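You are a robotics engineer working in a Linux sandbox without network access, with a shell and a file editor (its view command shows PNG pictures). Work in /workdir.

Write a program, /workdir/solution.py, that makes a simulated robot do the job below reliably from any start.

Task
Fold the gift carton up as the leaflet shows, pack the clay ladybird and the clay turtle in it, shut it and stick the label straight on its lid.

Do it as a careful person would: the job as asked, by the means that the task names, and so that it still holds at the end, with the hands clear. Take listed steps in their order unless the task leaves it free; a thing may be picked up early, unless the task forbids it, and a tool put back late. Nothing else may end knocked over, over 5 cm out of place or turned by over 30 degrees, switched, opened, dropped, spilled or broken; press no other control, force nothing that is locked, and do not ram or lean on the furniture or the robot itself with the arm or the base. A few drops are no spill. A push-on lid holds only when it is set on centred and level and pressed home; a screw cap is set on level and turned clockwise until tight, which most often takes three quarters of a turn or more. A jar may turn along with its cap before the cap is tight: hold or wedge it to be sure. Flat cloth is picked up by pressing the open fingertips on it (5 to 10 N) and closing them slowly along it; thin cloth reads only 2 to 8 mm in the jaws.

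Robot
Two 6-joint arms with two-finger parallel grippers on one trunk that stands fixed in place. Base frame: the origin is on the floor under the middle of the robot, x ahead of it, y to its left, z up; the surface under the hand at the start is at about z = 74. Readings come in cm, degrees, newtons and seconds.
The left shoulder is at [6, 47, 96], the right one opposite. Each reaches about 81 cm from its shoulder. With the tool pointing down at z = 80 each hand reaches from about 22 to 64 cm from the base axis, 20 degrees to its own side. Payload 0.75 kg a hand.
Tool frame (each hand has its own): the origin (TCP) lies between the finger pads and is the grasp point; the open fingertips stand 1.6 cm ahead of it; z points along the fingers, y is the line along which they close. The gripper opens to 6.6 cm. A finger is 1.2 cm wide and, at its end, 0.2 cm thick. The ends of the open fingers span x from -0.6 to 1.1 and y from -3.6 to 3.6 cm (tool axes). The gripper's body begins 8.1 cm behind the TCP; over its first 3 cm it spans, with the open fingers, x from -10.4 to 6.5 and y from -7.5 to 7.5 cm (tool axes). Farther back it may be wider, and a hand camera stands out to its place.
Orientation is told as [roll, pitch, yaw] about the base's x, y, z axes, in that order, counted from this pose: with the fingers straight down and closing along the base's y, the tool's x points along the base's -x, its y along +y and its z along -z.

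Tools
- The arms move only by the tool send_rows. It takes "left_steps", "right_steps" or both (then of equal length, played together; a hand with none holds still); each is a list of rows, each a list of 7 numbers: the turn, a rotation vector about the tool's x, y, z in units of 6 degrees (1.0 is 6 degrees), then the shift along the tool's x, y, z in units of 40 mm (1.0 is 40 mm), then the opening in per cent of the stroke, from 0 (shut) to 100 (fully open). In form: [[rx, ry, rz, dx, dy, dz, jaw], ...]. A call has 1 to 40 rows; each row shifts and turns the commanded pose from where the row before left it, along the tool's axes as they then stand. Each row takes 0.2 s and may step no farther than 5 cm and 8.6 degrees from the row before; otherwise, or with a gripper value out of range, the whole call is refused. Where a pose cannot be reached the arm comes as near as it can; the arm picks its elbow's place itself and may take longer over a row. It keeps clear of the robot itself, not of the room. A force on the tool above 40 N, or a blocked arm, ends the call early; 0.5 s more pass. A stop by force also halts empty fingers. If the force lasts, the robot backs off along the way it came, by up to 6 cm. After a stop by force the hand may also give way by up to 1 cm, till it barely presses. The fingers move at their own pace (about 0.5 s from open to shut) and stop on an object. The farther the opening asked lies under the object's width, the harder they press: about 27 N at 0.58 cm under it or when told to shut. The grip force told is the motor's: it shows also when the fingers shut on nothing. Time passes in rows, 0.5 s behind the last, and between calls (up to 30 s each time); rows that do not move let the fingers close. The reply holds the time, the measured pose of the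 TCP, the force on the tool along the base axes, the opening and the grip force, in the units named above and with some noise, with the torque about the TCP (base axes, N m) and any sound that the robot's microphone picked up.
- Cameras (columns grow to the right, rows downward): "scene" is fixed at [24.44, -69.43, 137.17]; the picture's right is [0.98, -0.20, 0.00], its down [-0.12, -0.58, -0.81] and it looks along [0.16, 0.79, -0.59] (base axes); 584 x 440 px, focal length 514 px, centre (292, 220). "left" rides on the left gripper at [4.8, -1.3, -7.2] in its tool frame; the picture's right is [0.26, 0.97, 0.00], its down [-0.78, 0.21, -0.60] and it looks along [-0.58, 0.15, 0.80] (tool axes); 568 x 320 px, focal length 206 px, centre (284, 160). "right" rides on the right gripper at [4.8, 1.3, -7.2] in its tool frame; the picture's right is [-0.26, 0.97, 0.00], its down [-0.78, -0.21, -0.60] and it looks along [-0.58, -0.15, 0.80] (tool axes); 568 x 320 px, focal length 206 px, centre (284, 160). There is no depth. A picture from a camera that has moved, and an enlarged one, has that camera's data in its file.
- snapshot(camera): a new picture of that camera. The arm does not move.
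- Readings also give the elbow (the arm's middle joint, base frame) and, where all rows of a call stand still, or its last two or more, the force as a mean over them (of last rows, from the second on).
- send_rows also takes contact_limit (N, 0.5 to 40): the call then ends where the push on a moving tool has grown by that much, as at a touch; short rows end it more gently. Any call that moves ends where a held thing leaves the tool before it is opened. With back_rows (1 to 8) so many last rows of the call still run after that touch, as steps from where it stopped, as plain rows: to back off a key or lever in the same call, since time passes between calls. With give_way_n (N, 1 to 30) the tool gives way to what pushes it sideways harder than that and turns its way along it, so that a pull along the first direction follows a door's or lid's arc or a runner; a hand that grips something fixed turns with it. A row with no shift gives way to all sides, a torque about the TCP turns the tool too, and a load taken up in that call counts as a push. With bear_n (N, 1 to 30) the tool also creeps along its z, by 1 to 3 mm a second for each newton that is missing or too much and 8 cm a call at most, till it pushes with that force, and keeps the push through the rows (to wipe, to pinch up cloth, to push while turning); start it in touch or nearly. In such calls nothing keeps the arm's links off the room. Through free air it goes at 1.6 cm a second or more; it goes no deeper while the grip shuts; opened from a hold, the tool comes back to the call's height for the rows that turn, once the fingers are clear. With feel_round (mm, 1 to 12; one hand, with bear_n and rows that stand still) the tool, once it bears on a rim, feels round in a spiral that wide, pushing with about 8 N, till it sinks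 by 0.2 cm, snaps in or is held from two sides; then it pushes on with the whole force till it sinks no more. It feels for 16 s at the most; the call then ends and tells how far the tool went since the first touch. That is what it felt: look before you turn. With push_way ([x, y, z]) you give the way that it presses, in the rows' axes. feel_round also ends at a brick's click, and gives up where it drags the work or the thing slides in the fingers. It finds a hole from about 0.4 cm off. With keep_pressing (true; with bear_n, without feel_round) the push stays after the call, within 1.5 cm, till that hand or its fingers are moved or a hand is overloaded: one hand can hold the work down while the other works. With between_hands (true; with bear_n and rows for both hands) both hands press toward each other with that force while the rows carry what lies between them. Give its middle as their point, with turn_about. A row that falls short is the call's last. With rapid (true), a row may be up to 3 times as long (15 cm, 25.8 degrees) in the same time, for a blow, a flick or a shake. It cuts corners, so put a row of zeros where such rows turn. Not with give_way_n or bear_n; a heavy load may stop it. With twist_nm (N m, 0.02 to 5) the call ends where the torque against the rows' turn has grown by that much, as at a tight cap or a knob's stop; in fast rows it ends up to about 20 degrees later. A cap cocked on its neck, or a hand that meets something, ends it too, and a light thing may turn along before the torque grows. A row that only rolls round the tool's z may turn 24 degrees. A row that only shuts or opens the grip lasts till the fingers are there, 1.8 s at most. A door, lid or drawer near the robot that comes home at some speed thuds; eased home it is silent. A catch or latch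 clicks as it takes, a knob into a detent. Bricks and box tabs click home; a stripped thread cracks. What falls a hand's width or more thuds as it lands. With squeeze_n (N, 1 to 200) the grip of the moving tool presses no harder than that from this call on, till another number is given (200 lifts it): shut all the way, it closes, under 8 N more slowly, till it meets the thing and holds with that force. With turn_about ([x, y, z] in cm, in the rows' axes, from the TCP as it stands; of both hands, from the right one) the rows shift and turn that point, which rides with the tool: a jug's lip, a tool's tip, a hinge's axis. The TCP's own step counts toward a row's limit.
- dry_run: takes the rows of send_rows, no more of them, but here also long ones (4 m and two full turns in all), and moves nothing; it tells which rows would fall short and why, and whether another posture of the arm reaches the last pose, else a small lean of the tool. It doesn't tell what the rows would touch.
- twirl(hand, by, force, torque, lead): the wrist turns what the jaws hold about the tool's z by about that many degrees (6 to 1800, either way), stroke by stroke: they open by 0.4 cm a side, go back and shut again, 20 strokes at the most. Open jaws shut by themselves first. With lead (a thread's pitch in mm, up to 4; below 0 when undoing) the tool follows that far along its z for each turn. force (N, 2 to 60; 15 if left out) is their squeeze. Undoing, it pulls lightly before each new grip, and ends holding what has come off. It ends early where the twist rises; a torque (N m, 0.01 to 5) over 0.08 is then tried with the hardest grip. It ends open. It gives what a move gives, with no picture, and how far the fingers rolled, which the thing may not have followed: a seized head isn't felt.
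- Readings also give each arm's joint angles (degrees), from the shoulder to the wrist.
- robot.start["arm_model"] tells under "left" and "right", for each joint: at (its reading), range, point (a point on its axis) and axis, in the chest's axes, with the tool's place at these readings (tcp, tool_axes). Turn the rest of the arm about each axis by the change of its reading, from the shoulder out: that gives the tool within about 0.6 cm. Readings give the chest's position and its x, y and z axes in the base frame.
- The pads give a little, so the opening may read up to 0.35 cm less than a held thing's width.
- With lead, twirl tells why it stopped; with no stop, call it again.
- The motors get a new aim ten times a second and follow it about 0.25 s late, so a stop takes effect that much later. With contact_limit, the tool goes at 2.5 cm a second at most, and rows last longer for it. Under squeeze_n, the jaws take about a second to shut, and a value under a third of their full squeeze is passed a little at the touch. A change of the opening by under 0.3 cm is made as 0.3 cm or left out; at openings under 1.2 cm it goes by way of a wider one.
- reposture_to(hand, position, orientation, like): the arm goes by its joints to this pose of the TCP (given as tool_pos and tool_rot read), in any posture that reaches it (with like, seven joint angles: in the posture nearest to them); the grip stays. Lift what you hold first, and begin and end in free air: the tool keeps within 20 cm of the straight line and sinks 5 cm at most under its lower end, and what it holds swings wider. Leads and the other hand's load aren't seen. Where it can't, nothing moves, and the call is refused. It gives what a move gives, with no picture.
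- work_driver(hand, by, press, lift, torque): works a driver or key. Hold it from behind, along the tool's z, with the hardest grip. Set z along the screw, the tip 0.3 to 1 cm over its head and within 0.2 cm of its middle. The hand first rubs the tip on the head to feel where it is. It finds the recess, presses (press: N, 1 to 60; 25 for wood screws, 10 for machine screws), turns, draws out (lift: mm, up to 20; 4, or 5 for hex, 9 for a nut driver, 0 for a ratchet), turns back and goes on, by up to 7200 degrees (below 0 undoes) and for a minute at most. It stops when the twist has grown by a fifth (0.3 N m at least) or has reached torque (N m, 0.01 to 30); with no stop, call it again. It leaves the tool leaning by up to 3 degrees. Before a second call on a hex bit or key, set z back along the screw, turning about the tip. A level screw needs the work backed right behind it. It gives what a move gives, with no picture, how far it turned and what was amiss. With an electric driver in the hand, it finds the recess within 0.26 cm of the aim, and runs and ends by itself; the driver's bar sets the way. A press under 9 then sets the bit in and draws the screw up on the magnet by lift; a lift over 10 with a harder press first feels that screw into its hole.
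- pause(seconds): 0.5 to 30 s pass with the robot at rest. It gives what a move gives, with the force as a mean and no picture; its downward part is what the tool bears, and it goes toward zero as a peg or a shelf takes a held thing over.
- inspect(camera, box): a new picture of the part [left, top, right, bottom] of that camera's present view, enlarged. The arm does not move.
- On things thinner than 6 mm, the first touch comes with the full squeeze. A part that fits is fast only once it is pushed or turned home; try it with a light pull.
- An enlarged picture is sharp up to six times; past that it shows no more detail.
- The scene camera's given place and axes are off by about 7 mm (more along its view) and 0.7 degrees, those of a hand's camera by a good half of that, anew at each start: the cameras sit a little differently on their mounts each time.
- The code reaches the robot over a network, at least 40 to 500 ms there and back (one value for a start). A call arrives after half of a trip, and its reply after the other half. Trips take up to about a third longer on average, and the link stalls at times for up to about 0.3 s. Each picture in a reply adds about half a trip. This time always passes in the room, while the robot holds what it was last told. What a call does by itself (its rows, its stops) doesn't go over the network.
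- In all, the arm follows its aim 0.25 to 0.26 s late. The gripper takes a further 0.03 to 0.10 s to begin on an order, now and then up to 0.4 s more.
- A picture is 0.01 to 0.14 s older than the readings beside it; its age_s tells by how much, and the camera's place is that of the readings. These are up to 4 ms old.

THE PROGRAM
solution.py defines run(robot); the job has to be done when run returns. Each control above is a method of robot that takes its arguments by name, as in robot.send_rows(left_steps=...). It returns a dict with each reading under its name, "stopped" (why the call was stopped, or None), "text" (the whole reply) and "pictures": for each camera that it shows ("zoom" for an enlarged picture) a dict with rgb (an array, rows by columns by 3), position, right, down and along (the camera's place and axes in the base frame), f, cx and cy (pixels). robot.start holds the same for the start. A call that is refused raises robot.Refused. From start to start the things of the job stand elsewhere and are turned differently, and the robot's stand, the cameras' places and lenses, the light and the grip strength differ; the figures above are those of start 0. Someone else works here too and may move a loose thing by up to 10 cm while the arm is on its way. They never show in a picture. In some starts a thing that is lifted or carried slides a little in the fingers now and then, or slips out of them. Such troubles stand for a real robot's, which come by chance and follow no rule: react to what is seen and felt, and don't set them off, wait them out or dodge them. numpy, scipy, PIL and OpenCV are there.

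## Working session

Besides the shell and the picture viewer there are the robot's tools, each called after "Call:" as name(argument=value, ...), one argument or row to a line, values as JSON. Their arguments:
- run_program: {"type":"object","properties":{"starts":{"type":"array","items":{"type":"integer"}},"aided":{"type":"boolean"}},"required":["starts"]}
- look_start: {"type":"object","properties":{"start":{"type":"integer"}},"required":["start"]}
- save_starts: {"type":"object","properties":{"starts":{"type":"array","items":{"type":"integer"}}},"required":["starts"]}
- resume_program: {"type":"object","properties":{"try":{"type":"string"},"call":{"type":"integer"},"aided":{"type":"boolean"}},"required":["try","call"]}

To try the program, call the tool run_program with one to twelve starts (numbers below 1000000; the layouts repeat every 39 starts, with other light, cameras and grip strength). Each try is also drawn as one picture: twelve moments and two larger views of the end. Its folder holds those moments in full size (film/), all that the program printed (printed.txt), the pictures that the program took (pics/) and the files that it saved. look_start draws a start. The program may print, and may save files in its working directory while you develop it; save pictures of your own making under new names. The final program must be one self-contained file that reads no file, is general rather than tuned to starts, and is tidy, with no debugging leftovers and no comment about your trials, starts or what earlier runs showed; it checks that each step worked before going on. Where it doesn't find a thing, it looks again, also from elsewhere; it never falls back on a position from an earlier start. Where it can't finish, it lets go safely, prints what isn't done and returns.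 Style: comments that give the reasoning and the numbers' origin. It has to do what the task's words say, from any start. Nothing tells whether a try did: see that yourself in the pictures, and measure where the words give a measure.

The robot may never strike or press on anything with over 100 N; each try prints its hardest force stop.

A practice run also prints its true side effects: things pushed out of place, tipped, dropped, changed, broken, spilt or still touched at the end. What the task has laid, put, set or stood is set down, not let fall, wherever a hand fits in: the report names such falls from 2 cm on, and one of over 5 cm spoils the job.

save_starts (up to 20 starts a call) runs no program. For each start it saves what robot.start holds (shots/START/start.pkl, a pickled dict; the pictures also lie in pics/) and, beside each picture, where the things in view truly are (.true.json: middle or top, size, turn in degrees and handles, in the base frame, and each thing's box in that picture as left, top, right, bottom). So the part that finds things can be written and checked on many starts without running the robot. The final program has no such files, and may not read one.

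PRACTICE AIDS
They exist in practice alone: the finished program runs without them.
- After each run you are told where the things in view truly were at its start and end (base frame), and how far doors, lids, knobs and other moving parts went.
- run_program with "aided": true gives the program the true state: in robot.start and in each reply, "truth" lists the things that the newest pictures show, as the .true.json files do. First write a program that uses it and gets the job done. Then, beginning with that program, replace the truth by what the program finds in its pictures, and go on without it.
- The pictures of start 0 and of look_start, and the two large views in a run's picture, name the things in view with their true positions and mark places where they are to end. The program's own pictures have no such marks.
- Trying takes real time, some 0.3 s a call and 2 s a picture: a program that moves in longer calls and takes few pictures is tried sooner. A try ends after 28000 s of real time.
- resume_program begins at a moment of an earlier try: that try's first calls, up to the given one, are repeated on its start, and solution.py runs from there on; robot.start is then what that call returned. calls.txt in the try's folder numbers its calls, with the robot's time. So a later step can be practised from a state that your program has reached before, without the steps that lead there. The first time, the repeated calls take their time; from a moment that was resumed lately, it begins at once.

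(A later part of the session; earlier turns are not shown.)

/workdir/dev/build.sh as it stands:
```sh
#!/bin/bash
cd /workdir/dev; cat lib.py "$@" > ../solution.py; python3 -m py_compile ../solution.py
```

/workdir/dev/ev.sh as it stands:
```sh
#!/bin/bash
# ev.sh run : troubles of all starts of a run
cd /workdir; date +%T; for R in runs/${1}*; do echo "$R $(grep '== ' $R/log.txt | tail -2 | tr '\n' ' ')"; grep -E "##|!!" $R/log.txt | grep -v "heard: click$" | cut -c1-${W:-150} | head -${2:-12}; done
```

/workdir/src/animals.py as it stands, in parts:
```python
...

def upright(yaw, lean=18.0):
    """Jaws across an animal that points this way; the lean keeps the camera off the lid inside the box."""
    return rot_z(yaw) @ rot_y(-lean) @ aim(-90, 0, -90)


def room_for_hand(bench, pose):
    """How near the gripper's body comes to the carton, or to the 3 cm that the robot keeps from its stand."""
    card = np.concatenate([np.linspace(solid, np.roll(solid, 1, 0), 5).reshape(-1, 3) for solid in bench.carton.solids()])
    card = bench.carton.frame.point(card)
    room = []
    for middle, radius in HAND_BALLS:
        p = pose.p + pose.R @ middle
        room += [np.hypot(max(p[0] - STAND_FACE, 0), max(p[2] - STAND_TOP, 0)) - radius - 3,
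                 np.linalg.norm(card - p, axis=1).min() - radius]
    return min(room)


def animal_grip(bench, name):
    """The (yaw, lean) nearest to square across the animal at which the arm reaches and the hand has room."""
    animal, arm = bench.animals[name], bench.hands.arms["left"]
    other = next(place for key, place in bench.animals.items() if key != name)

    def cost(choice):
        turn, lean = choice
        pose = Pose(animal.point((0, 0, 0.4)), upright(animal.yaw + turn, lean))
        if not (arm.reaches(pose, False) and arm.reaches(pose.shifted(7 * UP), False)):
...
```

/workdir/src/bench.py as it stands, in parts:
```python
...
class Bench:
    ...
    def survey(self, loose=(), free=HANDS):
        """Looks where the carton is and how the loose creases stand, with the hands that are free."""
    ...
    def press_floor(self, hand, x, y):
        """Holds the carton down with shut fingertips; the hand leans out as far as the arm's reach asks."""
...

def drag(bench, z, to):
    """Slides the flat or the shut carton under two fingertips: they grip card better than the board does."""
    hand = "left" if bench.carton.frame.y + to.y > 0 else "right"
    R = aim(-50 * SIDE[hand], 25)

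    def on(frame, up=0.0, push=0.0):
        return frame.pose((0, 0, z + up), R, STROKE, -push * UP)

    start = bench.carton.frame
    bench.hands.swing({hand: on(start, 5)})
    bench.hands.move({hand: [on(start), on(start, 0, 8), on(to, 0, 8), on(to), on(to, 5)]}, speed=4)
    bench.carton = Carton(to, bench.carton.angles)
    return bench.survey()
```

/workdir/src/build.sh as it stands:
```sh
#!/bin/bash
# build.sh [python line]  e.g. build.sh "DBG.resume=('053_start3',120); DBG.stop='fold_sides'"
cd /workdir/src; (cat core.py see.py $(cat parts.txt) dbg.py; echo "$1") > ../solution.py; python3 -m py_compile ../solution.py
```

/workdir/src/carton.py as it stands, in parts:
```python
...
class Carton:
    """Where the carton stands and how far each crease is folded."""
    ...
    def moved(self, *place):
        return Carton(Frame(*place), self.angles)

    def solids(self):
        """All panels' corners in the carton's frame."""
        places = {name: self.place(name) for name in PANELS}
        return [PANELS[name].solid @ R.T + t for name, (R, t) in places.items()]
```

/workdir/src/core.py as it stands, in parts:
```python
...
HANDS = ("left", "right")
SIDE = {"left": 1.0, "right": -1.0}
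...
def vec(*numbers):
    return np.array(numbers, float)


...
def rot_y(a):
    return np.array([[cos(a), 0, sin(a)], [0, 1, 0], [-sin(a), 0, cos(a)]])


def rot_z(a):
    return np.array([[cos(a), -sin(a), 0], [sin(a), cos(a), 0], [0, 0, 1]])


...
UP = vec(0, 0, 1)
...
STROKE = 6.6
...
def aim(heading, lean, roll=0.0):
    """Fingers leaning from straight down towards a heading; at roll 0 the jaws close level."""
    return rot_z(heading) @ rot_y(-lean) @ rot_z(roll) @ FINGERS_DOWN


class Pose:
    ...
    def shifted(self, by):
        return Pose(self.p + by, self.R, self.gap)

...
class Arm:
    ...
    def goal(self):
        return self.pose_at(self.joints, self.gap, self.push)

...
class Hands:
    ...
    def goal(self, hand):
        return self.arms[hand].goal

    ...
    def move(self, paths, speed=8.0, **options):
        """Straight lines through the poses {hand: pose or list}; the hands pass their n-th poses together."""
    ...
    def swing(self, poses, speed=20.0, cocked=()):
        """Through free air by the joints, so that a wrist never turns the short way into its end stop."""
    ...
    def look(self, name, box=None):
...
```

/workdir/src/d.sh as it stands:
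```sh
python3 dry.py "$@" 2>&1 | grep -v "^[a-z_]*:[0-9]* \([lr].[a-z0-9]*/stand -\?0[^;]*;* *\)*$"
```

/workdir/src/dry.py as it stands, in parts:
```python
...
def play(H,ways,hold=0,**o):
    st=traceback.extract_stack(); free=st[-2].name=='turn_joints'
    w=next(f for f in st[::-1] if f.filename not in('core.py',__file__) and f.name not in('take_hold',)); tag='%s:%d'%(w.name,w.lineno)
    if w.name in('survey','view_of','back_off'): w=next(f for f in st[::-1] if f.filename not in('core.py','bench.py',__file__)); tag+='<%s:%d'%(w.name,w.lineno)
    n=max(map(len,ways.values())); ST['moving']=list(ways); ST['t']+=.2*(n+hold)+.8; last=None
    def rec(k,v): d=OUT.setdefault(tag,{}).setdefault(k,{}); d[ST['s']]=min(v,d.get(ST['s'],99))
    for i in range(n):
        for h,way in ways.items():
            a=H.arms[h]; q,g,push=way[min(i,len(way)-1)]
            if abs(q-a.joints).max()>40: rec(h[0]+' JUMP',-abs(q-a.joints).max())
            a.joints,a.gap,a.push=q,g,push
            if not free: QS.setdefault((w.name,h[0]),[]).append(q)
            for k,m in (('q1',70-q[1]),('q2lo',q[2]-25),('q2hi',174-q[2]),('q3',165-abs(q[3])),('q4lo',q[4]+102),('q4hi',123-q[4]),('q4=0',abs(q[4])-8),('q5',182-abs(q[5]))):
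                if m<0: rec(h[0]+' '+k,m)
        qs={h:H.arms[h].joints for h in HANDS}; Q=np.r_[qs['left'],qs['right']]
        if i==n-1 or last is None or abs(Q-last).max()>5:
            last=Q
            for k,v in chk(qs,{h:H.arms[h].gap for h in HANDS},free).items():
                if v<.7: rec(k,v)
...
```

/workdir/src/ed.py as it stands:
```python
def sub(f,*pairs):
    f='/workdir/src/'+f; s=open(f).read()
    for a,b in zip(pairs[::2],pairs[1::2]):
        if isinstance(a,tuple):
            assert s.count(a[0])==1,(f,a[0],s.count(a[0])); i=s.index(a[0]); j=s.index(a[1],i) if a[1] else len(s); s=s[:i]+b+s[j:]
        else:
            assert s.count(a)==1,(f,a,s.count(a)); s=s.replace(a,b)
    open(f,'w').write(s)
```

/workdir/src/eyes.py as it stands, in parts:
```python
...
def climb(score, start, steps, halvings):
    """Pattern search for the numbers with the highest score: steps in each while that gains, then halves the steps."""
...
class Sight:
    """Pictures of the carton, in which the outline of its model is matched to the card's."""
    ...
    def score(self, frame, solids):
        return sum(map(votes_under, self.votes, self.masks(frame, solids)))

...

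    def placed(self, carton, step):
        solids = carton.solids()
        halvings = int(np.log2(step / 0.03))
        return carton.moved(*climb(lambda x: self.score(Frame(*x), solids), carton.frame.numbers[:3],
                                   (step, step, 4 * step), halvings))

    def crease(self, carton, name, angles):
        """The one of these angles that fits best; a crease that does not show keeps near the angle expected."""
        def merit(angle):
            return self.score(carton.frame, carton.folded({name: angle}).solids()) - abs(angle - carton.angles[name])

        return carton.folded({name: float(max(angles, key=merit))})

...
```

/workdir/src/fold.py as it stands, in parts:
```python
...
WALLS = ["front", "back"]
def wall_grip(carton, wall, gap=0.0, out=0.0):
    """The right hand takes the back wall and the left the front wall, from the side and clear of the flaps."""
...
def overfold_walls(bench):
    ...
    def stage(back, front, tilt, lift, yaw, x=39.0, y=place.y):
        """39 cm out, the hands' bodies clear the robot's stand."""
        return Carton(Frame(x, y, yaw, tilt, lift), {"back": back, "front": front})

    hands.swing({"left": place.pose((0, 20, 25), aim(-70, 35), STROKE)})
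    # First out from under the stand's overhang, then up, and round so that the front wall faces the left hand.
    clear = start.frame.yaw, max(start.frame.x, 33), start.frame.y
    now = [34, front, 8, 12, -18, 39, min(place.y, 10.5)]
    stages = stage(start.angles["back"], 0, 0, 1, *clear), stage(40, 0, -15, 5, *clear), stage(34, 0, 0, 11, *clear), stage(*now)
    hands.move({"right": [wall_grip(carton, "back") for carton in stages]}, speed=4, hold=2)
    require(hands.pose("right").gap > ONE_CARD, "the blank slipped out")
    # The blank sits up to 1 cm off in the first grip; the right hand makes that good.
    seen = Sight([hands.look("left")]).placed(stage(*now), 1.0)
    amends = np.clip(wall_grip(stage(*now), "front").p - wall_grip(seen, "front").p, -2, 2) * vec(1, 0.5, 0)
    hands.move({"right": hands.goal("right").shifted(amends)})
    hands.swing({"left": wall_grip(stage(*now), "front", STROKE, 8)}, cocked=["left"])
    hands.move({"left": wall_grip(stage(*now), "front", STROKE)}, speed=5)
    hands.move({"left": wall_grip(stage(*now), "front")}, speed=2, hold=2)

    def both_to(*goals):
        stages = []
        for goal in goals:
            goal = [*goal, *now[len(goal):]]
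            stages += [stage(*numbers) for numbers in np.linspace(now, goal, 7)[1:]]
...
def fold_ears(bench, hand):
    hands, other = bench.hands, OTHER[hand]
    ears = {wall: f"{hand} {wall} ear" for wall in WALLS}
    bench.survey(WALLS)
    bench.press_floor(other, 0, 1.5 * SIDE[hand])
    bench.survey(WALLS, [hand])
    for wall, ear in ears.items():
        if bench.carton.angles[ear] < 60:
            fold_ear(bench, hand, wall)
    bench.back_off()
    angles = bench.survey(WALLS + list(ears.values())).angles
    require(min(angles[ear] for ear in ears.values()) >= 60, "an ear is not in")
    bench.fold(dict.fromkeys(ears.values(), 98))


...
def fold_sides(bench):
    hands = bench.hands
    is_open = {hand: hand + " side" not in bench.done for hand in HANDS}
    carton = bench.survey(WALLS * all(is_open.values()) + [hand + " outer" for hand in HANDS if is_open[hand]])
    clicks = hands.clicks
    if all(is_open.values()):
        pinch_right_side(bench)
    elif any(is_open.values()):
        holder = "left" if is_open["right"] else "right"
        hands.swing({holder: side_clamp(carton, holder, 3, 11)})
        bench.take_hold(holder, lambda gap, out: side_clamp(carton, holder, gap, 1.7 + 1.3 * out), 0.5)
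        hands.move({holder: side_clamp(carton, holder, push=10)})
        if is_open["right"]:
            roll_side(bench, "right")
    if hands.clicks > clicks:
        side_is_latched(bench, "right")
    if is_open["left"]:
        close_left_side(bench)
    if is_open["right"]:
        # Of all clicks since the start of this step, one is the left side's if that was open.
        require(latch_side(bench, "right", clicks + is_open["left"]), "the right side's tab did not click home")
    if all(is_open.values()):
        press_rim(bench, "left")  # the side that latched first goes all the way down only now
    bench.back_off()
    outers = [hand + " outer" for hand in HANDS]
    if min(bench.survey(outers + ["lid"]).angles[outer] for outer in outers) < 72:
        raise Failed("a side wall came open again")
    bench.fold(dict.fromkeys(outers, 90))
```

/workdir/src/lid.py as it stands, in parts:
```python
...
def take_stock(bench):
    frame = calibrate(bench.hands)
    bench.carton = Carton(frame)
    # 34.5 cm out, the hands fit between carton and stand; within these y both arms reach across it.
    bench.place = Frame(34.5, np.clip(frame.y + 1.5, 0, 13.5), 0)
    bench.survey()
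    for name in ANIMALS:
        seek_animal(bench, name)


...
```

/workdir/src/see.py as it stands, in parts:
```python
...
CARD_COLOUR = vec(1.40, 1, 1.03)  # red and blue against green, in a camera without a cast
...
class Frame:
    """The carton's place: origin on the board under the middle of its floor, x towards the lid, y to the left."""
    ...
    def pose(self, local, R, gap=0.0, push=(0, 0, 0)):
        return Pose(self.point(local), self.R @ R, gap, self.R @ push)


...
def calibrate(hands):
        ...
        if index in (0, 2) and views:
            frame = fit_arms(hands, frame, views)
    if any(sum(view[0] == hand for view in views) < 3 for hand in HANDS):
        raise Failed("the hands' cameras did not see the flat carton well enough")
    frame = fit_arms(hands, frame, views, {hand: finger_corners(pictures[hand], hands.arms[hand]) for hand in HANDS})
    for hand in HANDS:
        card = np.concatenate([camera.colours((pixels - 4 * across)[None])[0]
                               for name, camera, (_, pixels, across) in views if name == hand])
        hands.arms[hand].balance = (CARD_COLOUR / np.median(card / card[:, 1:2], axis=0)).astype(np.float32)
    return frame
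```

```bash
cd /workdir/src; nproc; grep -h ">> fit" ../runs/055_start*/log.txt | awk '{print $1,$13,$14,$15}' | grep -E "^(2|3)[0-9] "; cat > /tmp/e.py <<'E'
import sys; sys.path.insert(0,'/workdir/src')
from ed import sub
sub('see.py','''        hands.arms[hand].balance = (CARD_COLOUR / np.median(card / card[:, 1:2], axis=0)).astype(np.float32)
''','''        card = card[card[:, 1] > 10]
        hands.arms[hand].balance = (CARD_COLOUR / np.median(card / card[:, 1:2], axis=0)).astype(np.float32)
''')
sub('eyes.py',('    def placed(self','    def crease'),'''    def placed(self, carton, step):
        solids, (*place, tilt, lift) = carton.solids(), carton.frame.numbers
        place = climb(lambda x: self.score(Frame(*x, tilt, lift), solids), place, (step, step, 4 * step),
                      int(np.log2(step / 0.03)))
        return carton.moved(*place, tilt, lift)

''')
sub('fold.py',('    # The blank sits up to 1 cm off','    hands.swing({"left": wall_grip(stage(*now), "front", STROKE, 8)}'),
'''    # Where the blank has slid in the first grip, the right hand makes that good.
    seen = Sight([hands.look("left")]).placed(stage(*now), 1.0)
    amends = np.clip(wall_grip(stage(*now), "front").p - wall_grip(seen, "front").p, -2, 2)
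    amends *= abs(amends) > 0.6
    hands.move({"right": hands.goal("right").shifted(amends)})
''')
sub('lid.py','''    # 34.5 cm out, the hands fit between carton and stand; within these y both arms reach across it.
    bench.place = Frame(34.5,''','''    # 35.5 cm out, the hands fit between carton and stand; within these y both arms reach across it.
    bench.place = Frame(35.5,''')
sub('bench.py',('def drag(bench',None),'''def upright(yaw, lean=18.0):
    """Jaws that close across this direction; at yaw 0 the lean keeps the camera off the upright lid."""
    return rot_z(yaw) @ rot_y(-lean) @ aim(-90, 0, -90)


def drag(bench, z, to, loose=()):
    """Slides the carton under two fingertips on its floor or its lid: they grip card better than the board does."""
    start, angles = bench.carton.frame, bench.carton.angles
    hand = "left" if start.y + to.y > 0 else "right"
    R = upright(0) if angles["back"] > 25 and angles["lid"] < 80 else aim(-50 * SIDE[hand], 25)

    def on(frame, up=0.0, push=0.0):
        return frame.pose(vec(0, 0, z) - up * R[:, 2], R, STROKE, -push * UP)

    bench.hands.swing({hand: on(start, 9)})
    bench.hands.move({hand: [on(start), on(start, 0, 8), on(to, 0, 8), on(to), on(to, 9)]}, speed=4)
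    bench.carton = Carton(to, angles)
    return bench.survey(loose)


def astray(bench):
    """Too near the stand, or too far from the working place, for the hands to get at the carton."""
    x, y, yaw = (bench.carton.frame.numbers - bench.place.numbers)[:3]
    return not (-1.3 < x < 4 and abs(y) < 2.5 and abs(yaw) < 8)
''')
sub('animals.py',('def upright(yaw','def room_for_hand'),'')
sub('fold.py','''    bench.survey(WALLS)
    bench.press_floor(''','''    bench.survey(WALLS)
    if astray(bench):
        drag(bench, 0.4, bench.place, WALLS)
    bench.press_floor(''',
'''    carton = bench.survey(WALLS * all(is_open.values()) + [hand + " outer" for hand in HANDS if is_open[hand]])
''','''    loose = WALLS * all(is_open.values()) + [hand + " outer" for hand in HANDS if is_open[hand]]
    carton = bench.survey(loose)
    if astray(bench):
        carton = drag(bench, 0.4, bench.place, loose)
''')
E
python3 /tmp/e.py; time ./d.sh 3 4 25 27 18 | cut -c1-220
```

```text
2
26 0.78 0.20 0.47
39 0.81 0.17 0.35
26 -0.01 -0.08 -0.38
39 -0.01 -0.12 -0.63
25 0.15 0.33 0.66
26 0.23 0.36 0.83
fold_ear:171 l.rail/stand -0.4@25x5; r.rail/stand -0.4@25x5; r.rail/feeder -0.5@4; r.wrist/feeder 0.7@4
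fold_ear:172 l.rail/stand -0.6@4x5; r.rail/stand -0.7@18x5; r.rail/feeder -0.6@4; r.wrist/feeder 0.3@4
roll_side:260 l.rail/r.rail 0.4@18x5
pinch_right_side:318 l.rail/r.rail 0.5@3x5
pinch_right_side:319 l.rail/r.rail 0.5@3x5
pinch_right_side:322 l.rail/r.rail 0.5@25x5
pinch_right_side:324 l.rail/r.rail 0.5@27x5
latch_side:286 l.rail/r.rail 0.6@27x5
press_rim:275 l.rail/r.rail 0.3@27x5
press_rim:276 l.rail/r.rail 0.3@27x5
let_go:106 l.rail/r.rail 0.4@27x5; r.d405/feeder -1.2@4; l q5 -0.3@4x2
peel_label:177 r.f+/feeder 0.5@27x5; r.f+/label 0.2@27x5; r.f-/label -0.0@4x5; r.wrist/stand -0.3@25x2
peel_label:181 r.f+/feeder 0.6@25x5; r.f+/label 0.1@4x5; r.f-/feeder 0.7@25x5; r.f-/label -0.5@4x5; r.wrist/stand 0.2@25x2
overfold_walls:109 r q1 -2.7@4
both_to:126 r.d405/feeder -0.0@4
press_floor:91 l q5 -0.3@4x2
roll_side:257 l q5 -8.5@4x2
roll_side:258 l q5 -11.4@4x2
t 711.0000000000011
real	0m37.250s
user	0m36.063s
sys	0m0.262s
```

```bash
cd /workdir/src; ./build.sh
```

```text
(no output)
```

Call:
run_program(
  starts=[3,4,25,9,27,18],
  aided=true,
)

```text
start 3: the program ran to its end; ended at 522 s after 200 calls; force stops 0; side effects: none; picture: runs/056_start3/film.png
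truly, at the start (base frame, cm): gift carton middle [33.5, 0.1, 74.7], turned -90.0 degrees; clay ladybird middle [50.1, 21.9, 75.5], turned -81.0 degrees; gift carton inside top [33.9, 0.1, 74.9], turned -90.0 degrees; clay turtle middle [49.0, 34.8, 75.5], turned -90.0 degrees; label middle [43.9, -32.0, 82.1], turned -90.0 degrees; gift carton right outer wall middle [33.4, -11.2, 74.7], turned to 0.0 degrees (shut 90.0, open 0.0); gift carton right wall top middle [33.4, -14.5, 74.7], turned to -0.0 degrees (shut 90.0, open 0.0); gift carton right inner wall middle [33.4, -17.7, 74.7], turned to -0.0 degrees (shut 90.0, open 0.0); gift carton right front ear middle [25.7, -10.0, 74.7], turned to -0.0 degrees (shut 90.0, open 0.0); gift carton right back ear middle [41.1, -10.1, 74.7], turned to 0.0 degrees (shut 90.0, open 0.0); gift carton front wall middle [25.7, 0.1, 74.7], turned to 0.0 degrees (shut 90.0, open 0.0); gift carton back wall middle [41.4, 0.0, 74.7], turned to -0.0 degrees (shut 90.0, open 0.0); blue craft board middle [41.0, 0.0, 74.3], turned -90.0 degrees; gift carton left inner wall middle [33.6, 17.8, 74.7], turned to -0.0 degrees (shut 90.0, open 0.0); gift carton right lid wing middle [49.0, -9.3, 74.7], turned to 0.0 degrees (shut 90.0, open 0.0); gift carton left wall top middle [33.5, 14.6, 74.7], turned to -0.0 degrees (shut 90.0, open 0.0)
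truly, at the end (base frame, cm): gift carton middle [27.7, -5.4, 79.4], turned -68.0 degrees; clay ladybird middle [50.1, 21.9, 75.5], turned -81.0 degrees; gift carton inside top [28.0, -5.3, 79.0], turned -68.0 degrees; clay turtle middle [49.0, 34.8, 75.5], turned -90.0 degrees; label middle [43.9, -32.0, 82.1], turned -90.0 degrees; gift carton right front ear middle [32.5, -12.2, 83.6], turned to 86.8 degrees (shut 90.0, open 0.0); gift carton right wall top middle [36.5, -14.7, 81.0], turned to 37.4 degrees (shut 90.0, open 0.0); gift carton right inner wall middle [36.7, -11.8, 81.4], turned to 69.4 degrees (shut 90.0, open 0.0); gift carton right outer wall middle [33.5, -14.0, 80.1], turned to 52.0 degrees (shut 90.0, open 0.0); gift carton front wall middle [28.6, -5.0, 85.5], turned to 78.8 degrees (shut 90.0, open 0.0); gift carton left inner wall middle [30.2, 7.4, 81.8], turned to 68.5 degrees (shut 90.0, open 0.0); gift carton right back ear middle [34.7, -11.4, 77.0], turned to 84.0 degrees (shut 90.0, open 0.0); gift carton left wall top middle [27.4, 7.7, 80.9], turned to 3.8 degrees (shut 90.0, open 0.0); gift carton left front ear middle [26.5, 2.7, 83.6], turned to 91.9 degrees (shut 90.0, open 0.0); gift carton right lid wing middle [42.5, -9.5, 75.0], turned to -1.5 degrees (shut 90.0, open 0.0); gift carton left outer wall middle [25.9, 4.9, 80.1], turned to 50.2 degrees (shut 90.0, open 0.0)
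truly, parts that move: gift carton right outer wall turns from 90 (shut) to 0 (open) degrees: 0 at the start, -4.5 to 90.5 on the way, 52 at the end; gift carton right wall top turns from 90 (shut) to 0 (open) degrees: -0 at the start, -0 to 66.1 on the way, 37.4 at the end; gift carton right inner wall turns from 90 (shut) to 0 (open) degrees: -0 at the start, -0 to 127.2 on the way, 69.4 at the end; gift carton right front ear turns from 90 (shut) to 0 (open) degrees: -0 at the start, -1.3 to 172 on the way, 86.8 at the end; gift carton right back ear turns from 90 (shut) to 0 (open) degrees: 0 at the start, -2.7 to 172 on the way, 84 at the end; gift carton front wall turns from 90 (shut) to 0 (open) degrees: 0 at the start, 0 to 136.7 on the way, 78.8 at the end; gift carton back wall turns from 90 (shut) to 0 (open) degrees: -0 at the start, -0 to 137 on the way, 75.8 at the end; gift carton left inner wall turns from 90 (shut) to 0 (open) degrees: -0 at the start, -0 to 119.1 on the way, 68.5 at the end
Stopped: the carton does not look as it should. Not done: fold the side walls, pack the ladybird, pack the turtle, bend the tuck flap and the left wing, bend the right wing, shut the lid, stick the label on, see that the label is straight.

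start 4: the program ran to its end; ended at 734 s after 273 calls; force stops 0; side effects: none; picture: runs/056_start4/film.png
truly, at the start (base frame, cm): gift carton middle [33.6, 15.4, 74.7], turned -91.0 degrees; clay ladybird middle [46.3, 38.0, 75.5], turned 106.0 degrees; gift carton inside top [34.0, 15.3, 74.9], turned -91.0 degrees; clay turtle middle [39.0, 53.6, 75.5], turned -89.0 degrees; label middle [43.8, -16.8, 82.1], turned -91.0 degrees; gift carton right wall top middle [33.4, 0.8, 74.7], turned to -0.0 degrees (shut 90.0, open 0.0); gift carton right outer wall middle [33.5, 4.1, 74.7], turned to 0.0 degrees (shut 90.0, open 0.0); gift carton right inner wall middle [33.4, -2.4, 74.7], turned to -0.0 degrees (shut 90.0, open 0.0); gift carton right back ear middle [41.2, 5.1, 74.7], turned to 0.0 degrees (shut 90.0, open 0.0); gift carton right front ear middle [25.8, 5.3, 74.7], turned to -0.0 degrees (shut 90.0, open 0.0); gift carton right lid wing middle [49.0, 5.8, 74.7], turned to 0.0 degrees (shut 90.0, open 0.0); gift carton back wall middle [41.5, 15.3, 74.7], turned to -0.0 degrees (shut 90.0, open 0.0); blue craft board middle [41.1, 15.3, 74.3], turned -91.0 degrees; gift carton front wall middle [25.8, 15.4, 74.7], turned to 0.0 degrees (shut 90.0, open 0.0); gift carton lid middle [49.1, 15.2, 74.7], turned to -0.0 degrees (shut 90.0, open 0.0); label feeder middle [48.4, -16.8, 78.3], turned -91.0 degrees
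truly, at the end (base frame, cm): gift carton middle [34.9, 13.4, 74.8], turned -91.0 degrees; clay ladybird middle [50.2, 41.5, 75.5], turned 106.0 degrees; gift carton inside top [35.3, 13.4, 74.9], turned -91.0 degrees; clay turtle middle [39.0, 53.6, 75.5], turned -89.0 degrees; label middle [43.6, -17.4, 82.1], turned -88.0 degrees; gift carton right lid wing middle [42.1, 4.0, 85.1], turned to 1.5 degrees (shut 90.0, open 0.0); gift carton tuck flap middle [44.2, 13.3, 92.2], turned to -0.0 degrees (shut 90.0, open 0.0); gift carton left lid wing middle [42.3, 22.6, 85.1], turned to 1.3 degrees (shut 90.0, open 0.0); gift carton lid middle [42.3, 13.3, 85.1], turned to -3.7 degrees (shut 90.0, open 0.0); gift carton right front ear middle [30.3, 3.5, 77.7], turned to 25.6 degrees (shut 90.0, open 0.0); gift carton right inner wall middle [34.7, -3.8, 76.7], turned to -0.3 degrees (shut 90.0, open 0.0); gift carton left front ear middle [31.7, 21.2, 77.9], turned to 96.9 degrees (shut 90.0, open 0.0); gift carton right back ear middle [38.2, 5.8, 77.9], turned to 101.1 degrees (shut 90.0, open 0.0); gift carton left back ear middle [38.4, 21.3, 77.9], turned to 92.1 degrees (shut 90.0, open 0.0); gift carton right wall top middle [34.7, -1.1, 74.9], turned to 33.3 degrees (shut 90.0, open 0.0); gift carton right outer wall middle [34.8, 2.1, 74.8], turned to -0.1 degrees (shut 90.0, open 0.0)
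truly, parts that move: gift carton right wall top turns from 90 (shut) to 0 (open) degrees: -0 at the start, -0 to 47.3 on the way, 33.3 at the end; gift carton right outer wall turns from 90 (shut) to 0 (open) degrees: 0 at the start, -4.6 to 8.6 on the way, -0.1 at the end; gift carton right inner wall turns from 90 (shut) to 0 (open) degrees: -0 at the start, -0.7 to 4.1 on the way, -0.3 at the end; gift carton right back ear turns from 90 (shut) to 0 (open) degrees: 0 at the start, -0.5 to 172 on the way, 101.1 at the end; gift carton right front ear turns from 90 (shut) to 0 (open) degrees: -0 at the start, -1.4 to 35 on the way, 25.6 at the end; gift carton right lid wing turns from 90 (shut) to 0 (open) degrees: 0 at the start, -1.5 to 4.1 on the way, 1.5 at the end; gift carton back wall turns from 90 (shut) to 0 (open) degrees: -0 at the start, -0 to 135.6 on the way, 78.4 at the end; gift carton front wall turns from 90 (shut) to 0 (open) degrees: 0 at the start, 0 to 136.6 on the way, 79.1 at the end
Stopped: the right side did not roll over. Not done: fold the side walls, pack the ladybird, pack the turtle, bend the tuck flap and the left wing, bend the right wing, shut the lid, stick the label on, see that the label is straight.

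start 25: the program ran to its end; ended at 606 s after 238 calls; force stops 1, the hardest at 40 N; side effects: none; picture: runs/056_start25/film.png
truly, at the start (base frame, cm): gift carton middle [28.4, -5.6, 74.7], turned -91.0 degrees; clay ladybird middle [50.1, 14.5, 75.5], turned 121.0 degrees; gift carton inside top [28.8, -5.6, 74.9], turned -91.0 degrees; clay turtle middle [49.2, 26.4, 75.5], turned 55.0 degrees; label middle [38.6, -37.7, 82.1], turned -91.0 degrees; gift carton left wall top middle [28.6, 9.0, 74.7], turned to -0.0 degrees (shut 90.0, open 0.0); gift carton left back ear middle [36.2, 4.4, 74.7], turned to 0.0 degrees (shut 90.0, open 0.0); gift carton left inner wall middle [28.6, 12.2, 74.7], turned to -0.0 degrees (shut 90.0, open 0.0); gift carton left outer wall middle [28.5, 5.7, 74.7], turned to 0.0 degrees (shut 90.0, open 0.0); gift carton left lid wing middle [44.0, 3.6, 74.7], turned to 0.0 degrees (shut 90.0, open 0.0); gift carton right back ear middle [36.0, -15.8, 74.7], turned to 0.0 degrees (shut 90.0, open 0.0); gift carton left front ear middle [20.8, 4.6, 74.7], turned to -0.0 degrees (shut 90.0, open 0.0); gift carton right lid wing middle [43.8, -15.1, 74.7], turned to 0.0 degrees (shut 90.0, open 0.0); gift carton right wall top middle [28.2, -20.2, 74.7], turned to -0.0 degrees (shut 90.0, open 0.0); gift carton right outer wall middle [28.3, -16.9, 74.7], turned to 0.0 degrees (shut 90.0, open 0.0); gift carton back wall middle [36.3, -5.7, 74.7], turned to -0.0 degrees (shut 90.0, open 0.0)
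truly, at the end (base frame, cm): gift carton middle [32.5, 1.7, 79.5], turned -86.0 degrees; clay ladybird middle [50.1, 14.6, 75.5], turned 121.0 degrees; clay turtle middle [49.2, 26.4, 75.5], turned 55.0 degrees; label middle [38.6, -37.7, 82.1], turned -91.0 degrees; gift carton right front ear middle [35.3, -6.3, 84.2], turned to 87.0 degrees (shut 90.0, open 0.0); gift carton left front ear middle [34.2, 9.4, 84.2], turned to 99.8 degrees (shut 90.0, open 0.0); gift carton right wall top middle [38.2, -9.9, 80.8], turned to 36.7 degrees (shut 90.0, open 0.0); gift carton left inner wall middle [39.0, 13.4, 81.5], turned to 71.5 degrees (shut 90.0, open 0.0); gift carton left wall top middle [36.2, 14.4, 80.7], turned to -2.3 degrees (shut 90.0, open 0.0); gift carton right inner wall middle [39.3, -7.2, 81.2], turned to 69.2 degrees (shut 90.0, open 0.0); gift carton right outer wall middle [35.5, -8.3, 80.1], turned to 52.4 degrees (shut 90.0, open 0.0); gift carton left outer wall middle [34.0, 12.1, 80.1], turned to 49.6 degrees (shut 90.0, open 0.0); gift carton front wall middle [33.6, 1.7, 85.9], turned to 68.8 degrees (shut 90.0, open 0.0); gift carton right back ear middle [37.1, -6.2, 77.0], turned to 86.2 degrees (shut 90.0, open 0.0); gift carton left back ear middle [36.0, 9.9, 77.0], turned to 89.8 degrees (shut 90.0, open 0.0); blue craft board middle [35.8, -5.6, 74.3], turned -91.0 degrees
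truly, parts that move: gift carton left wall top turns from 90 (shut) to 0 (open) degrees: -0 at the start, -12.3 to 65.5 on the way, -2.3 at the end; gift carton left back ear turns from 90 (shut) to 0 (open) degrees: 0 at the start, -1.4 to 172 on the way, 89.8 at the end; gift carton left inner wall turns from 90 (shut) to 0 (open) degrees: -0 at the start, -0.1 to 125.2 on the way, 71.5 at the end; gift carton left outer wall turns from 90 (shut) to 0 (open) degrees: 0 at the start, -2.5 to 90.3 on the way, 49.6 at the end; gift carton left lid wing turns from 90 (shut) to 0 (open) degrees: 0 at the start, -1.9 to 1.5 on the way, 1.3 at the end; gift carton right back ear turns from 90 (shut) to 0 (open) degrees: 0 at the start, -1 to 172 on the way, 86.2 at the end; gift carton left front ear turns from 90 (shut) to 0 (open) degrees: -0 at the start, -4.4 to 171.7 on the way, 99.8 at the end; gift carton right lid wing turns from 90 (shut) to 0 (open) degrees: 0 at the start, -4.1 to 1.9 on the way, -1.4 at the end
Stopped: the carton does not look as it should. Not done: fold the side walls, pack the ladybird, pack the turtle, bend the tuck flap and the left wing, bend the right wing, shut the lid, stick the label on, see that the label is straight.

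start 9: the program ran to its end; ended at 627 s after 232 calls; force stops 2, the hardest at 40 N; side effects: none; picture: runs/056_start9/film.png
truly, at the start (base frame, cm): gift carton middle [28.0, 5.9, 74.7], turned -90.0 degrees; clay ladybird middle [40.9, 27.2, 75.5], turned 63.0 degrees; gift carton inside top [28.4, 5.9, 74.9], turned -90.0 degrees; clay turtle middle [37.1, 37.2, 75.5], turned 150.0 degrees; label middle [38.7, -26.1, 82.1], turned -90.0 degrees; gift carton right back ear middle [35.8, -4.2, 74.7], turned to 0.0 degrees (shut 90.0, open 0.0); gift carton right outer wall middle [28.1, -5.4, 74.7], turned to 0.0 degrees (shut 90.0, open 0.0); gift carton back wall middle [35.9, 5.9, 74.7], turned to -0.0 degrees (shut 90.0, open 0.0); gift carton right lid wing middle [43.6, -3.4, 74.7], turned to 0.0 degrees (shut 90.0, open 0.0); gift carton right wall top middle [28.1, -8.7, 74.7], turned to -0.0 degrees (shut 90.0, open 0.0); blue craft board middle [35.5, 5.9, 74.3], turned -90.0 degrees; gift carton right inner wall middle [28.1, -11.9, 74.7], turned to -0.0 degrees (shut 90.0, open 0.0); gift carton lid middle [43.6, 5.9, 74.7], turned to -0.0 degrees (shut 90.0, open 0.0); gift carton right front ear middle [20.4, -4.3, 74.7], turned to -0.0 degrees (shut 90.0, open 0.0); gift carton front wall middle [20.2, 5.8, 74.7], turned to 0.0 degrees (shut 90.0, open 0.0); gift carton tuck flap middle [50.9, 5.9, 74.7], turned to -0.0 degrees (shut 90.0, open 0.0)
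truly, at the end (base frame, cm): gift carton middle [29.4, 4.8, 79.4], turned -93.0 degrees; clay ladybird middle [50.7, 35.4, 75.5], turned 63.0 degrees; clay turtle middle [40.4, 43.5, 75.5], turned 154.0 degrees; label middle [38.7, -26.1, 82.1], turned -90.0 degrees; gift carton right front ear middle [30.9, -3.4, 83.4], turned to 88.3 degrees (shut 90.0, open 0.0); gift carton right inner wall middle [35.0, -4.8, 81.5], turned to 70.0 degrees (shut 90.0, open 0.0); gift carton right wall top middle [33.6, -7.4, 81.0], turned to 36.3 degrees (shut 90.0, open 0.0); gift carton right outer wall middle [31.1, -5.5, 80.1], turned to 52.2 degrees (shut 90.0, open 0.0); gift carton front wall middle [30.4, 4.7, 85.4], turned to 81.0 degrees (shut 90.0, open 0.0); gift carton left inner wall middle [36.9, 15.5, 81.8], turned to 70.8 degrees (shut 90.0, open 0.0); gift carton left wall top middle [34.5, 17.0, 80.9], turned to 2.3 degrees (shut 90.0, open 0.0); gift carton right back ear middle [33.3, -3.6, 77.0], turned to 85.9 degrees (shut 90.0, open 0.0); gift carton left front ear middle [31.6, 12.4, 83.5], turned to 98.2 degrees (shut 90.0, open 0.0); gift carton left outer wall middle [32.0, 14.9, 80.1], turned to 49.1 degrees (shut 90.0, open 0.0); gift carton right lid wing middle [41.2, -5.1, 74.9], turned to -1.4 degrees (shut 90.0, open 0.0); gift carton left back ear middle [34.1, 12.6, 77.0], turned to 89.7 degrees (shut 90.0, open 0.0)
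truly, parts that move: gift carton right back ear turns from 90 (shut) to 0 (open) degrees: 0 at the start, 0 to 172 on the way, 85.9 at the end; gift carton right outer wall turns from 90 (shut) to 0 (open) degrees: 0 at the start, -4.3 to 90.5 on the way, 52.2 at the end; gift carton back wall turns from 90 (shut) to 0 (open) degrees: -0 at the start, -0 to 134.7 on the way, 90.5 at the end; gift carton right lid wing turns from 90 (shut) to 0 (open) degrees: 0 at the start, -4.3 to 3.3 on the way, -1.4 at the end; gift carton right wall top turns from 90 (shut) to 0 (open) degrees: -0 at the start, -10.1 to 64.3 on the way, 36.3 at the end; gift carton right inner wall turns from 90 (shut) to 0 (open) degrees: -0 at the start, -12.6 to 125.4 on the way, 70 at the end; gift carton lid turns from 90 (shut) to 0 (open) degrees: -0 at the start, -7.3 to -0 on the way, -5.3 at the end; gift carton right front ear turns from 90 (shut) to 0 (open) degrees: -0 at the start, -1.2 to 170.5 on the way, 88.3 at the end
Stopped: the carton does not look as it should. Not done: fold the side walls, pack the ladybird, pack the turtle, bend the tuck flap and the left wing, bend the right wing, shut the lid, stick the label on, see that the label is straight.

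start 27: the program ran to its end; ended at 289 s after 128 calls; force stops 0; side effects: none; picture: runs/056_start27/film.png
truly, at the start (base frame, cm): gift carton middle [29.0, 13.0, 74.7], turned -90.0 degrees; clay ladybird middle [48.0, 34.4, 75.5], turned -73.0 degrees; gift carton inside top [29.4, 13.0, 74.9], turned -90.0 degrees; clay turtle middle [33.6, 38.1, 75.5], turned -106.0 degrees; label middle [39.5, -19.0, 82.1], turned -90.0 degrees; gift carton right back ear middle [36.7, 2.9, 74.7], turned to 0.0 degrees (shut 90.0, open 0.0); gift carton right wall top middle [29.0, -1.6, 74.7], turned to -0.0 degrees (shut 90.0, open 0.0); gift carton right inner wall middle [29.0, -4.8, 74.7], turned to -0.0 degrees (shut 90.0, open 0.0); gift carton right outer wall middle [29.0, 1.7, 74.7], turned to 0.0 degrees (shut 90.0, open 0.0); gift carton right lid wing middle [44.5, 3.7, 74.7], turned to 0.0 degrees (shut 90.0, open 0.0); gift carton back wall middle [36.9, 13.0, 74.7], turned to -0.0 degrees (shut 90.0, open 0.0); gift carton right front ear middle [21.3, 2.9, 74.7], turned to -0.0 degrees (shut 90.0, open 0.0); blue craft board middle [36.5, 13.0, 74.3], turned -90.0 degrees; label feeder middle [44.1, -19.0, 78.3], turned -90.0 degrees; gift carton lid middle [44.5, 13.0, 74.7], turned to -0.0 degrees (shut 90.0, open 0.0); gift carton front wall middle [21.2, 13.0, 74.7], turned to 0.0 degrees (shut 90.0, open 0.0)
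truly, at the end (base frame, cm): gift carton middle [29.6, 14.6, 74.7], turned -106.0 degrees; clay ladybird middle [50.7, 41.6, 75.5], turned -73.0 degrees; gift carton inside top [30.0, 14.5, 74.9], turned -106.0 degrees; clay turtle middle [40.3, 49.5, 75.5], turned -105.0 degrees; label middle [39.5, -19.0, 82.1], turned -90.0 degrees; gift carton right lid wing middle [40.2, 1.9, 80.9], turned to 1.4 degrees (shut 90.0, open 0.0); gift carton right back ear middle [33.5, 3.0, 76.8], turned to 14.0 degrees (shut 90.0, open 0.0); gift carton right inner wall middle [24.8, -2.5, 74.8], turned to 0.1 degrees (shut 90.0, open 0.0); gift carton right wall top middle [25.7, 0.5, 74.7], turned to 0.1 degrees (shut 90.0, open 0.0); gift carton right outer wall middle [26.6, 3.7, 74.7], turned to -0.0 degrees (shut 90.0, open 0.0); gift carton lid middle [42.7, 10.9, 80.9], turned to -3.2 degrees (shut 90.0, open 0.0); gift carton tuck flap middle [48.6, 9.2, 84.9], turned to -0.0 degrees (shut 90.0, open 0.0); gift carton back wall middle [36.6, 12.6, 76.5], turned to 36.5 degrees (shut 90.0, open 0.0); gift carton right front ear middle [19.5, 6.9, 74.8], turned to 0.2 degrees (shut 90.0, open 0.0); label feeder middle [44.1, -19.0, 78.3], turned -90.0 degrees; blue craft board middle [36.5, 13.0, 74.3], turned -90.0 degrees
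truly, parts that move: gift carton right back ear turns from 90 (shut) to 0 (open) degrees: 0 at the start, 0 to 48.4 on the way, 14 at the end; gift carton right wall top turns from 90 (shut) to 0 (open) degrees: -0 at the start, -0 to 0.1 on the way, 0.1 at the end; gift carton right inner wall turns from 90 (shut) to 0 (open) degrees: -0 at the start, -0 to 0.1 on the way, 0.1 at the end; gift carton right outer wall turns from 90 (shut) to 0 (open) degrees: 0 at the start, 0 to 0.2 on the way, -0 at the end; gift carton right lid wing turns from 90 (shut) to 0 (open) degrees: 0 at the start, -1 to 1.4 on the way, 1.4 at the end; gift carton back wall turns from 90 (shut) to 0 (open) degrees: -0 at the start, -0 to 75.6 on the way, 36.5 at the end; gift carton right front ear turns from 90 (shut) to 0 (open) degrees: -0 at the start, -0 to 0.2 on the way, 0.2 at the end; gift carton lid turns from 90 (shut) to 0 (open) degrees: -0 at the start, -3.5 to -0 on the way, -3.2 at the end
Stopped: out of reach. Not done: fold up the front and back wall, fold in the left ears, fold in the right ears, fold the side walls, pack the ladybird, pack the turtle, bend the tuck flap and the left wing, bend the right wing, shut the lid, stick the label on, see that the label is straight.

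start 18: the program ran to its end; ended at 910 s after 404 calls; force stops 0; side effects: gift right side is still touched; gift left side is still touched; picture: runs/056_start18/film.png
truly, at the start (base frame, cm): gift carton middle [38.9, -0.4, 74.7], turned -90.0 degrees; clay ladybird middle [48.5, 20.2, 75.5], turned 30.0 degrees; gift carton inside top [39.3, -0.4, 74.9], turned -90.0 degrees; clay turtle middle [52.1, 38.0, 75.5], turned 23.0 degrees; label middle [49.6, -32.4, 82.1], turned -90.0 degrees; gift carton right front ear middle [31.3, -10.6, 74.7], turned to -0.0 degrees (shut 90.0, open 0.0); gift carton right wall top middle [39.0, -15.0, 74.7], turned to -0.0 degrees (shut 90.0, open 0.0); gift carton right outer wall middle [39.0, -11.7, 74.7], turned to 0.0 degrees (shut 90.0, open 0.0); gift carton right inner wall middle [39.0, -18.2, 74.7], turned to -0.0 degrees (shut 90.0, open 0.0); gift carton front wall middle [31.1, -0.4, 74.7], turned to 0.0 degrees (shut 90.0, open 0.0); gift carton right back ear middle [46.7, -10.5, 74.7], turned to 0.0 degrees (shut 90.0, open 0.0); gift carton left front ear middle [31.2, 9.7, 74.7], turned to -0.0 degrees (shut 90.0, open 0.0); gift carton back wall middle [46.8, -0.4, 74.7], turned to -0.0 degrees (shut 90.0, open 0.0); blue craft board middle [46.4, -0.4, 74.3], turned -90.0 degrees; gift carton left outer wall middle [38.9, 10.9, 74.7], turned to 0.0 degrees (shut 90.0, open 0.0); gift carton left wall top middle [38.9, 14.2, 74.7], turned to -0.0 degrees (shut 90.0, open 0.0)
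truly, at the end (base frame, cm): gift carton middle [22.6, 3.3, 74.7], turned -90.0 degrees; clay ladybird middle [24.2, 0.4, 75.8], turned 4.0 degrees; gift carton inside top [23.0, 3.3, 74.8], turned -90.0 degrees; clay turtle middle [24.2, 6.7, 75.8], turned -2.0 degrees; label middle [49.6, -32.4, 82.1], turned -90.0 degrees; gift carton tuck flap middle [23.5, 3.3, 90.6], turned to 72.5 degrees (shut 90.0, open 0.0); gift carton left lid wing middle [24.5, 10.3, 85.2], turned to 95.1 degrees (shut 90.0, open 0.0); gift carton lid middle [26.6, 3.3, 85.4], turned to 4.4 degrees (shut 90.0, open 0.0); gift carton left wall top middle [22.4, 11.3, 80.6], turned to 94.1 degrees (shut 90.0, open 0.0); gift carton right lid wing middle [24.5, -3.7, 85.2], turned to 95.5 degrees (shut 90.0, open 0.0); gift carton left inner wall middle [22.5, 11.0, 77.7], turned to 85.2 degrees (shut 90.0, open 0.0); gift carton left outer wall middle [22.5, 11.7, 77.7], turned to 89.6 degrees (shut 90.0, open 0.0); gift carton back wall middle [27.4, 3.3, 77.8], turned to 90.9 degrees (shut 90.0, open 0.0); gift carton right wall top middle [22.4, -4.7, 80.6], turned to 93.5 degrees (shut 90.0, open 0.0); gift carton front wall middle [17.6, 3.3, 77.4], turned to 90.3 degrees (shut 90.0, open 0.0); gift carton right outer wall middle [22.5, -5.0, 77.6], turned to 89.5 degrees (shut 90.0, open 0.0)
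truly, parts that move: gift carton right front ear turns from 90 (shut) to 0 (open) degrees: -0 at the start, -1.3 to 169.3 on the way, 89.4 at the end; gift carton right wall top turns from 90 (shut) to 0 (open) degrees: -0 at the start, -0 to 95.2 on the way, 93.5 at the end; gift carton right outer wall turns from 90 (shut) to 0 (open) degrees: 0 at the start, -1 to 90.2 on the way, 89.5 at the end; gift carton right inner wall turns from 90 (shut) to 0 (open) degrees: -0 at the start, -0 to 110.4 on the way, 85.8 at the end; gift carton front wall turns from 90 (shut) to 0 (open) degrees: 0 at the start, 0 to 137.9 on the way, 90.3 at the end; gift carton right back ear turns from 90 (shut) to 0 (open) degrees: 0 at the start, 0 to 172 on the way, 89.4 at the end; gift carton left front ear turns from 90 (shut) to 0 (open) degrees: -0 at the start, -4.2 to 167.1 on the way, 89.4 at the end; gift carton back wall turns from 90 (shut) to 0 (open) degrees: -0 at the start, -0 to 134.1 on the way, 90.9 at the end
Stopped: out of reach. Not done: shut the lid, stick the label on, see that the label is straight.
```

```bash
cd /workdir; dev/ev.sh 056 9
```

```text
18:44:03
runs/056_start18 336 == STEP shut_lid t=802 18:41:11 404 == END t=910 18:43:15 
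46 ## Upset bend_ear_up+10 the finger slipped off the ear's edge
64 ## Upset bend_ear_up+10 the finger slipped off the ear's edge
287 ## Upset bend_flaps+15 a flap of the lid is not bent
351 ## Upset shut_lid+31 the lid did not stay shut
369 ## Upset shut_lid+31 the lid did not stay shut
387 ## Upset shut_lid+31 the lid did not stay shut
401 !! left hand out of reach, approached as far as the arm can: row 4 (row 4: the arm would meet the robot's body; short by 0.8 cm and 1.0 degrees)
403 ## Upset shut_lid+28 out of reach
404 ## Failed attempt+8 out of reach
runs/056_start25 156 == STEP fold_sides t=404 18:32:47 238 == END t=605 18:37:59 
107 ## Upset fold_ears+13 an ear is not in
170 !! stopped in row 17 (right hand): the force on the tool passed its limit at 40 N (the readings are from after the stop); the commanded pose is no
172 ## Upset roll_side+17 stopped in row 17 (right hand): the force on the tool passed its limit at 40 N (the readings are from after the stop); the c
230 ## Upset roll_side+21 the left side did not roll over
235 ## Upset match+2 the carton does not look as it should
238 ## Upset match+2 the carton does not look as it should
238 ## Failed attempt+8 the carton does not look as it should
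runs/056_start27 57 == STEP fold_walls t=107 18:26:09 128 == END t=289 18:29:17 
87 !! stopped in row 16 (left hand): the held thing left the tool; the commanded pose is now the measured one
103 ## Upset fold_walls+11 a wall does not stand
108 !! left hand out of reach, approached as far as the arm can: row 11 (row 11: the arm would meet the robot's body; short by 0.6 cm and 0.0 degrees)
110 ## Upset drag+10 out of reach
116 !! left hand out of reach, approached as far as the arm can: row 11 (row 11: the arm would meet the robot's body; short by 0.6 cm and 0.0 degrees)
118 ## Upset drag+10 out of reach
124 !! left hand out of reach, approached as far as the arm can: row 11 (row 11: the arm would meet the robot's body; short by 0.6 cm and 0.0 degrees)
126 ## Upset drag+10 out of reach
127 ## Failed attempt+8 out of reach
runs/056_start3 131 == STEP fold_sides t=359 18:31:43 200 == END t=520 18:36:11 
166 !! stopped in row 9 (left hand): the held thing left the tool; the commanded pose is now the measured one
184 !! stopped in row 14 (left hand): the held thing left the tool; the commanded pose is now the measured one
189 ## Upset roll_side+21 the left side did not roll over
194 ## Upset match+2 the carton does not look as it should
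197 ## Upset match+2 the carton does not look as it should
200 ## Upset match+2 the carton does not look as it should
200 ## Failed attempt+8 the carton does not look as it should
runs/056_start4 189 == STEP fold_sides t=488 18:33:58 273 == END t=734 18:39:18 
58 ## Upset bend_ear_up+10 the finger slipped off the ear's edge
76 ## Upset bend_ear_up+10 the finger slipped off the ear's edge
154 !! right hand out of reach, approached as far as the arm can: row 2 (row 2: the arm would meet the robot's body; short by 0.8 cm and 0.0 degrees)
156 ## Upset fold_ear+15 out of reach
205 ## Upset roll_side+21 the right side did not roll over
226 ## Upset roll_side+21 the right side did not roll over
248 ## Upset roll_side+21 the right side did not roll over
269 ## Upset roll_side+21 the right side did not roll over
271 ## Failed attempt+8 the right side did not roll over
runs/056_start9 152 == STEP fold_sides t=416 18:32:43 232 == END t=625 18:38:14 
165 !! stopped in row 18 (right hand): the force on the tool passed its limit at 40 N (the readings are from after the stop); the commanded pose is no
167 ## Upset roll_side+17 stopped in row 18 (right hand): the force on the tool passed its limit at 40 N (the readings are from after the stop); the c
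222 !! stopped in row 9 (left hand): the force on the tool passed its limit at 40 N (the readings are from after the stop); the commanded pose is now 
223 !! REFUSED reposture_to it found no way there; nothing moved
224 !! REFUSED reposture_to it found no way there; nothing moved
224 ## Upset roll_side+19 stopped in row 9 (left hand): the force on the tool passed its limit at 40 N (the readings are from after the stop); the com
229 ## Upset match+2 the carton does not look as it should
232 ## Upset match+2 the carton does not look as it should
232 ## Failed attempt+8 the carton does not look as it should
```

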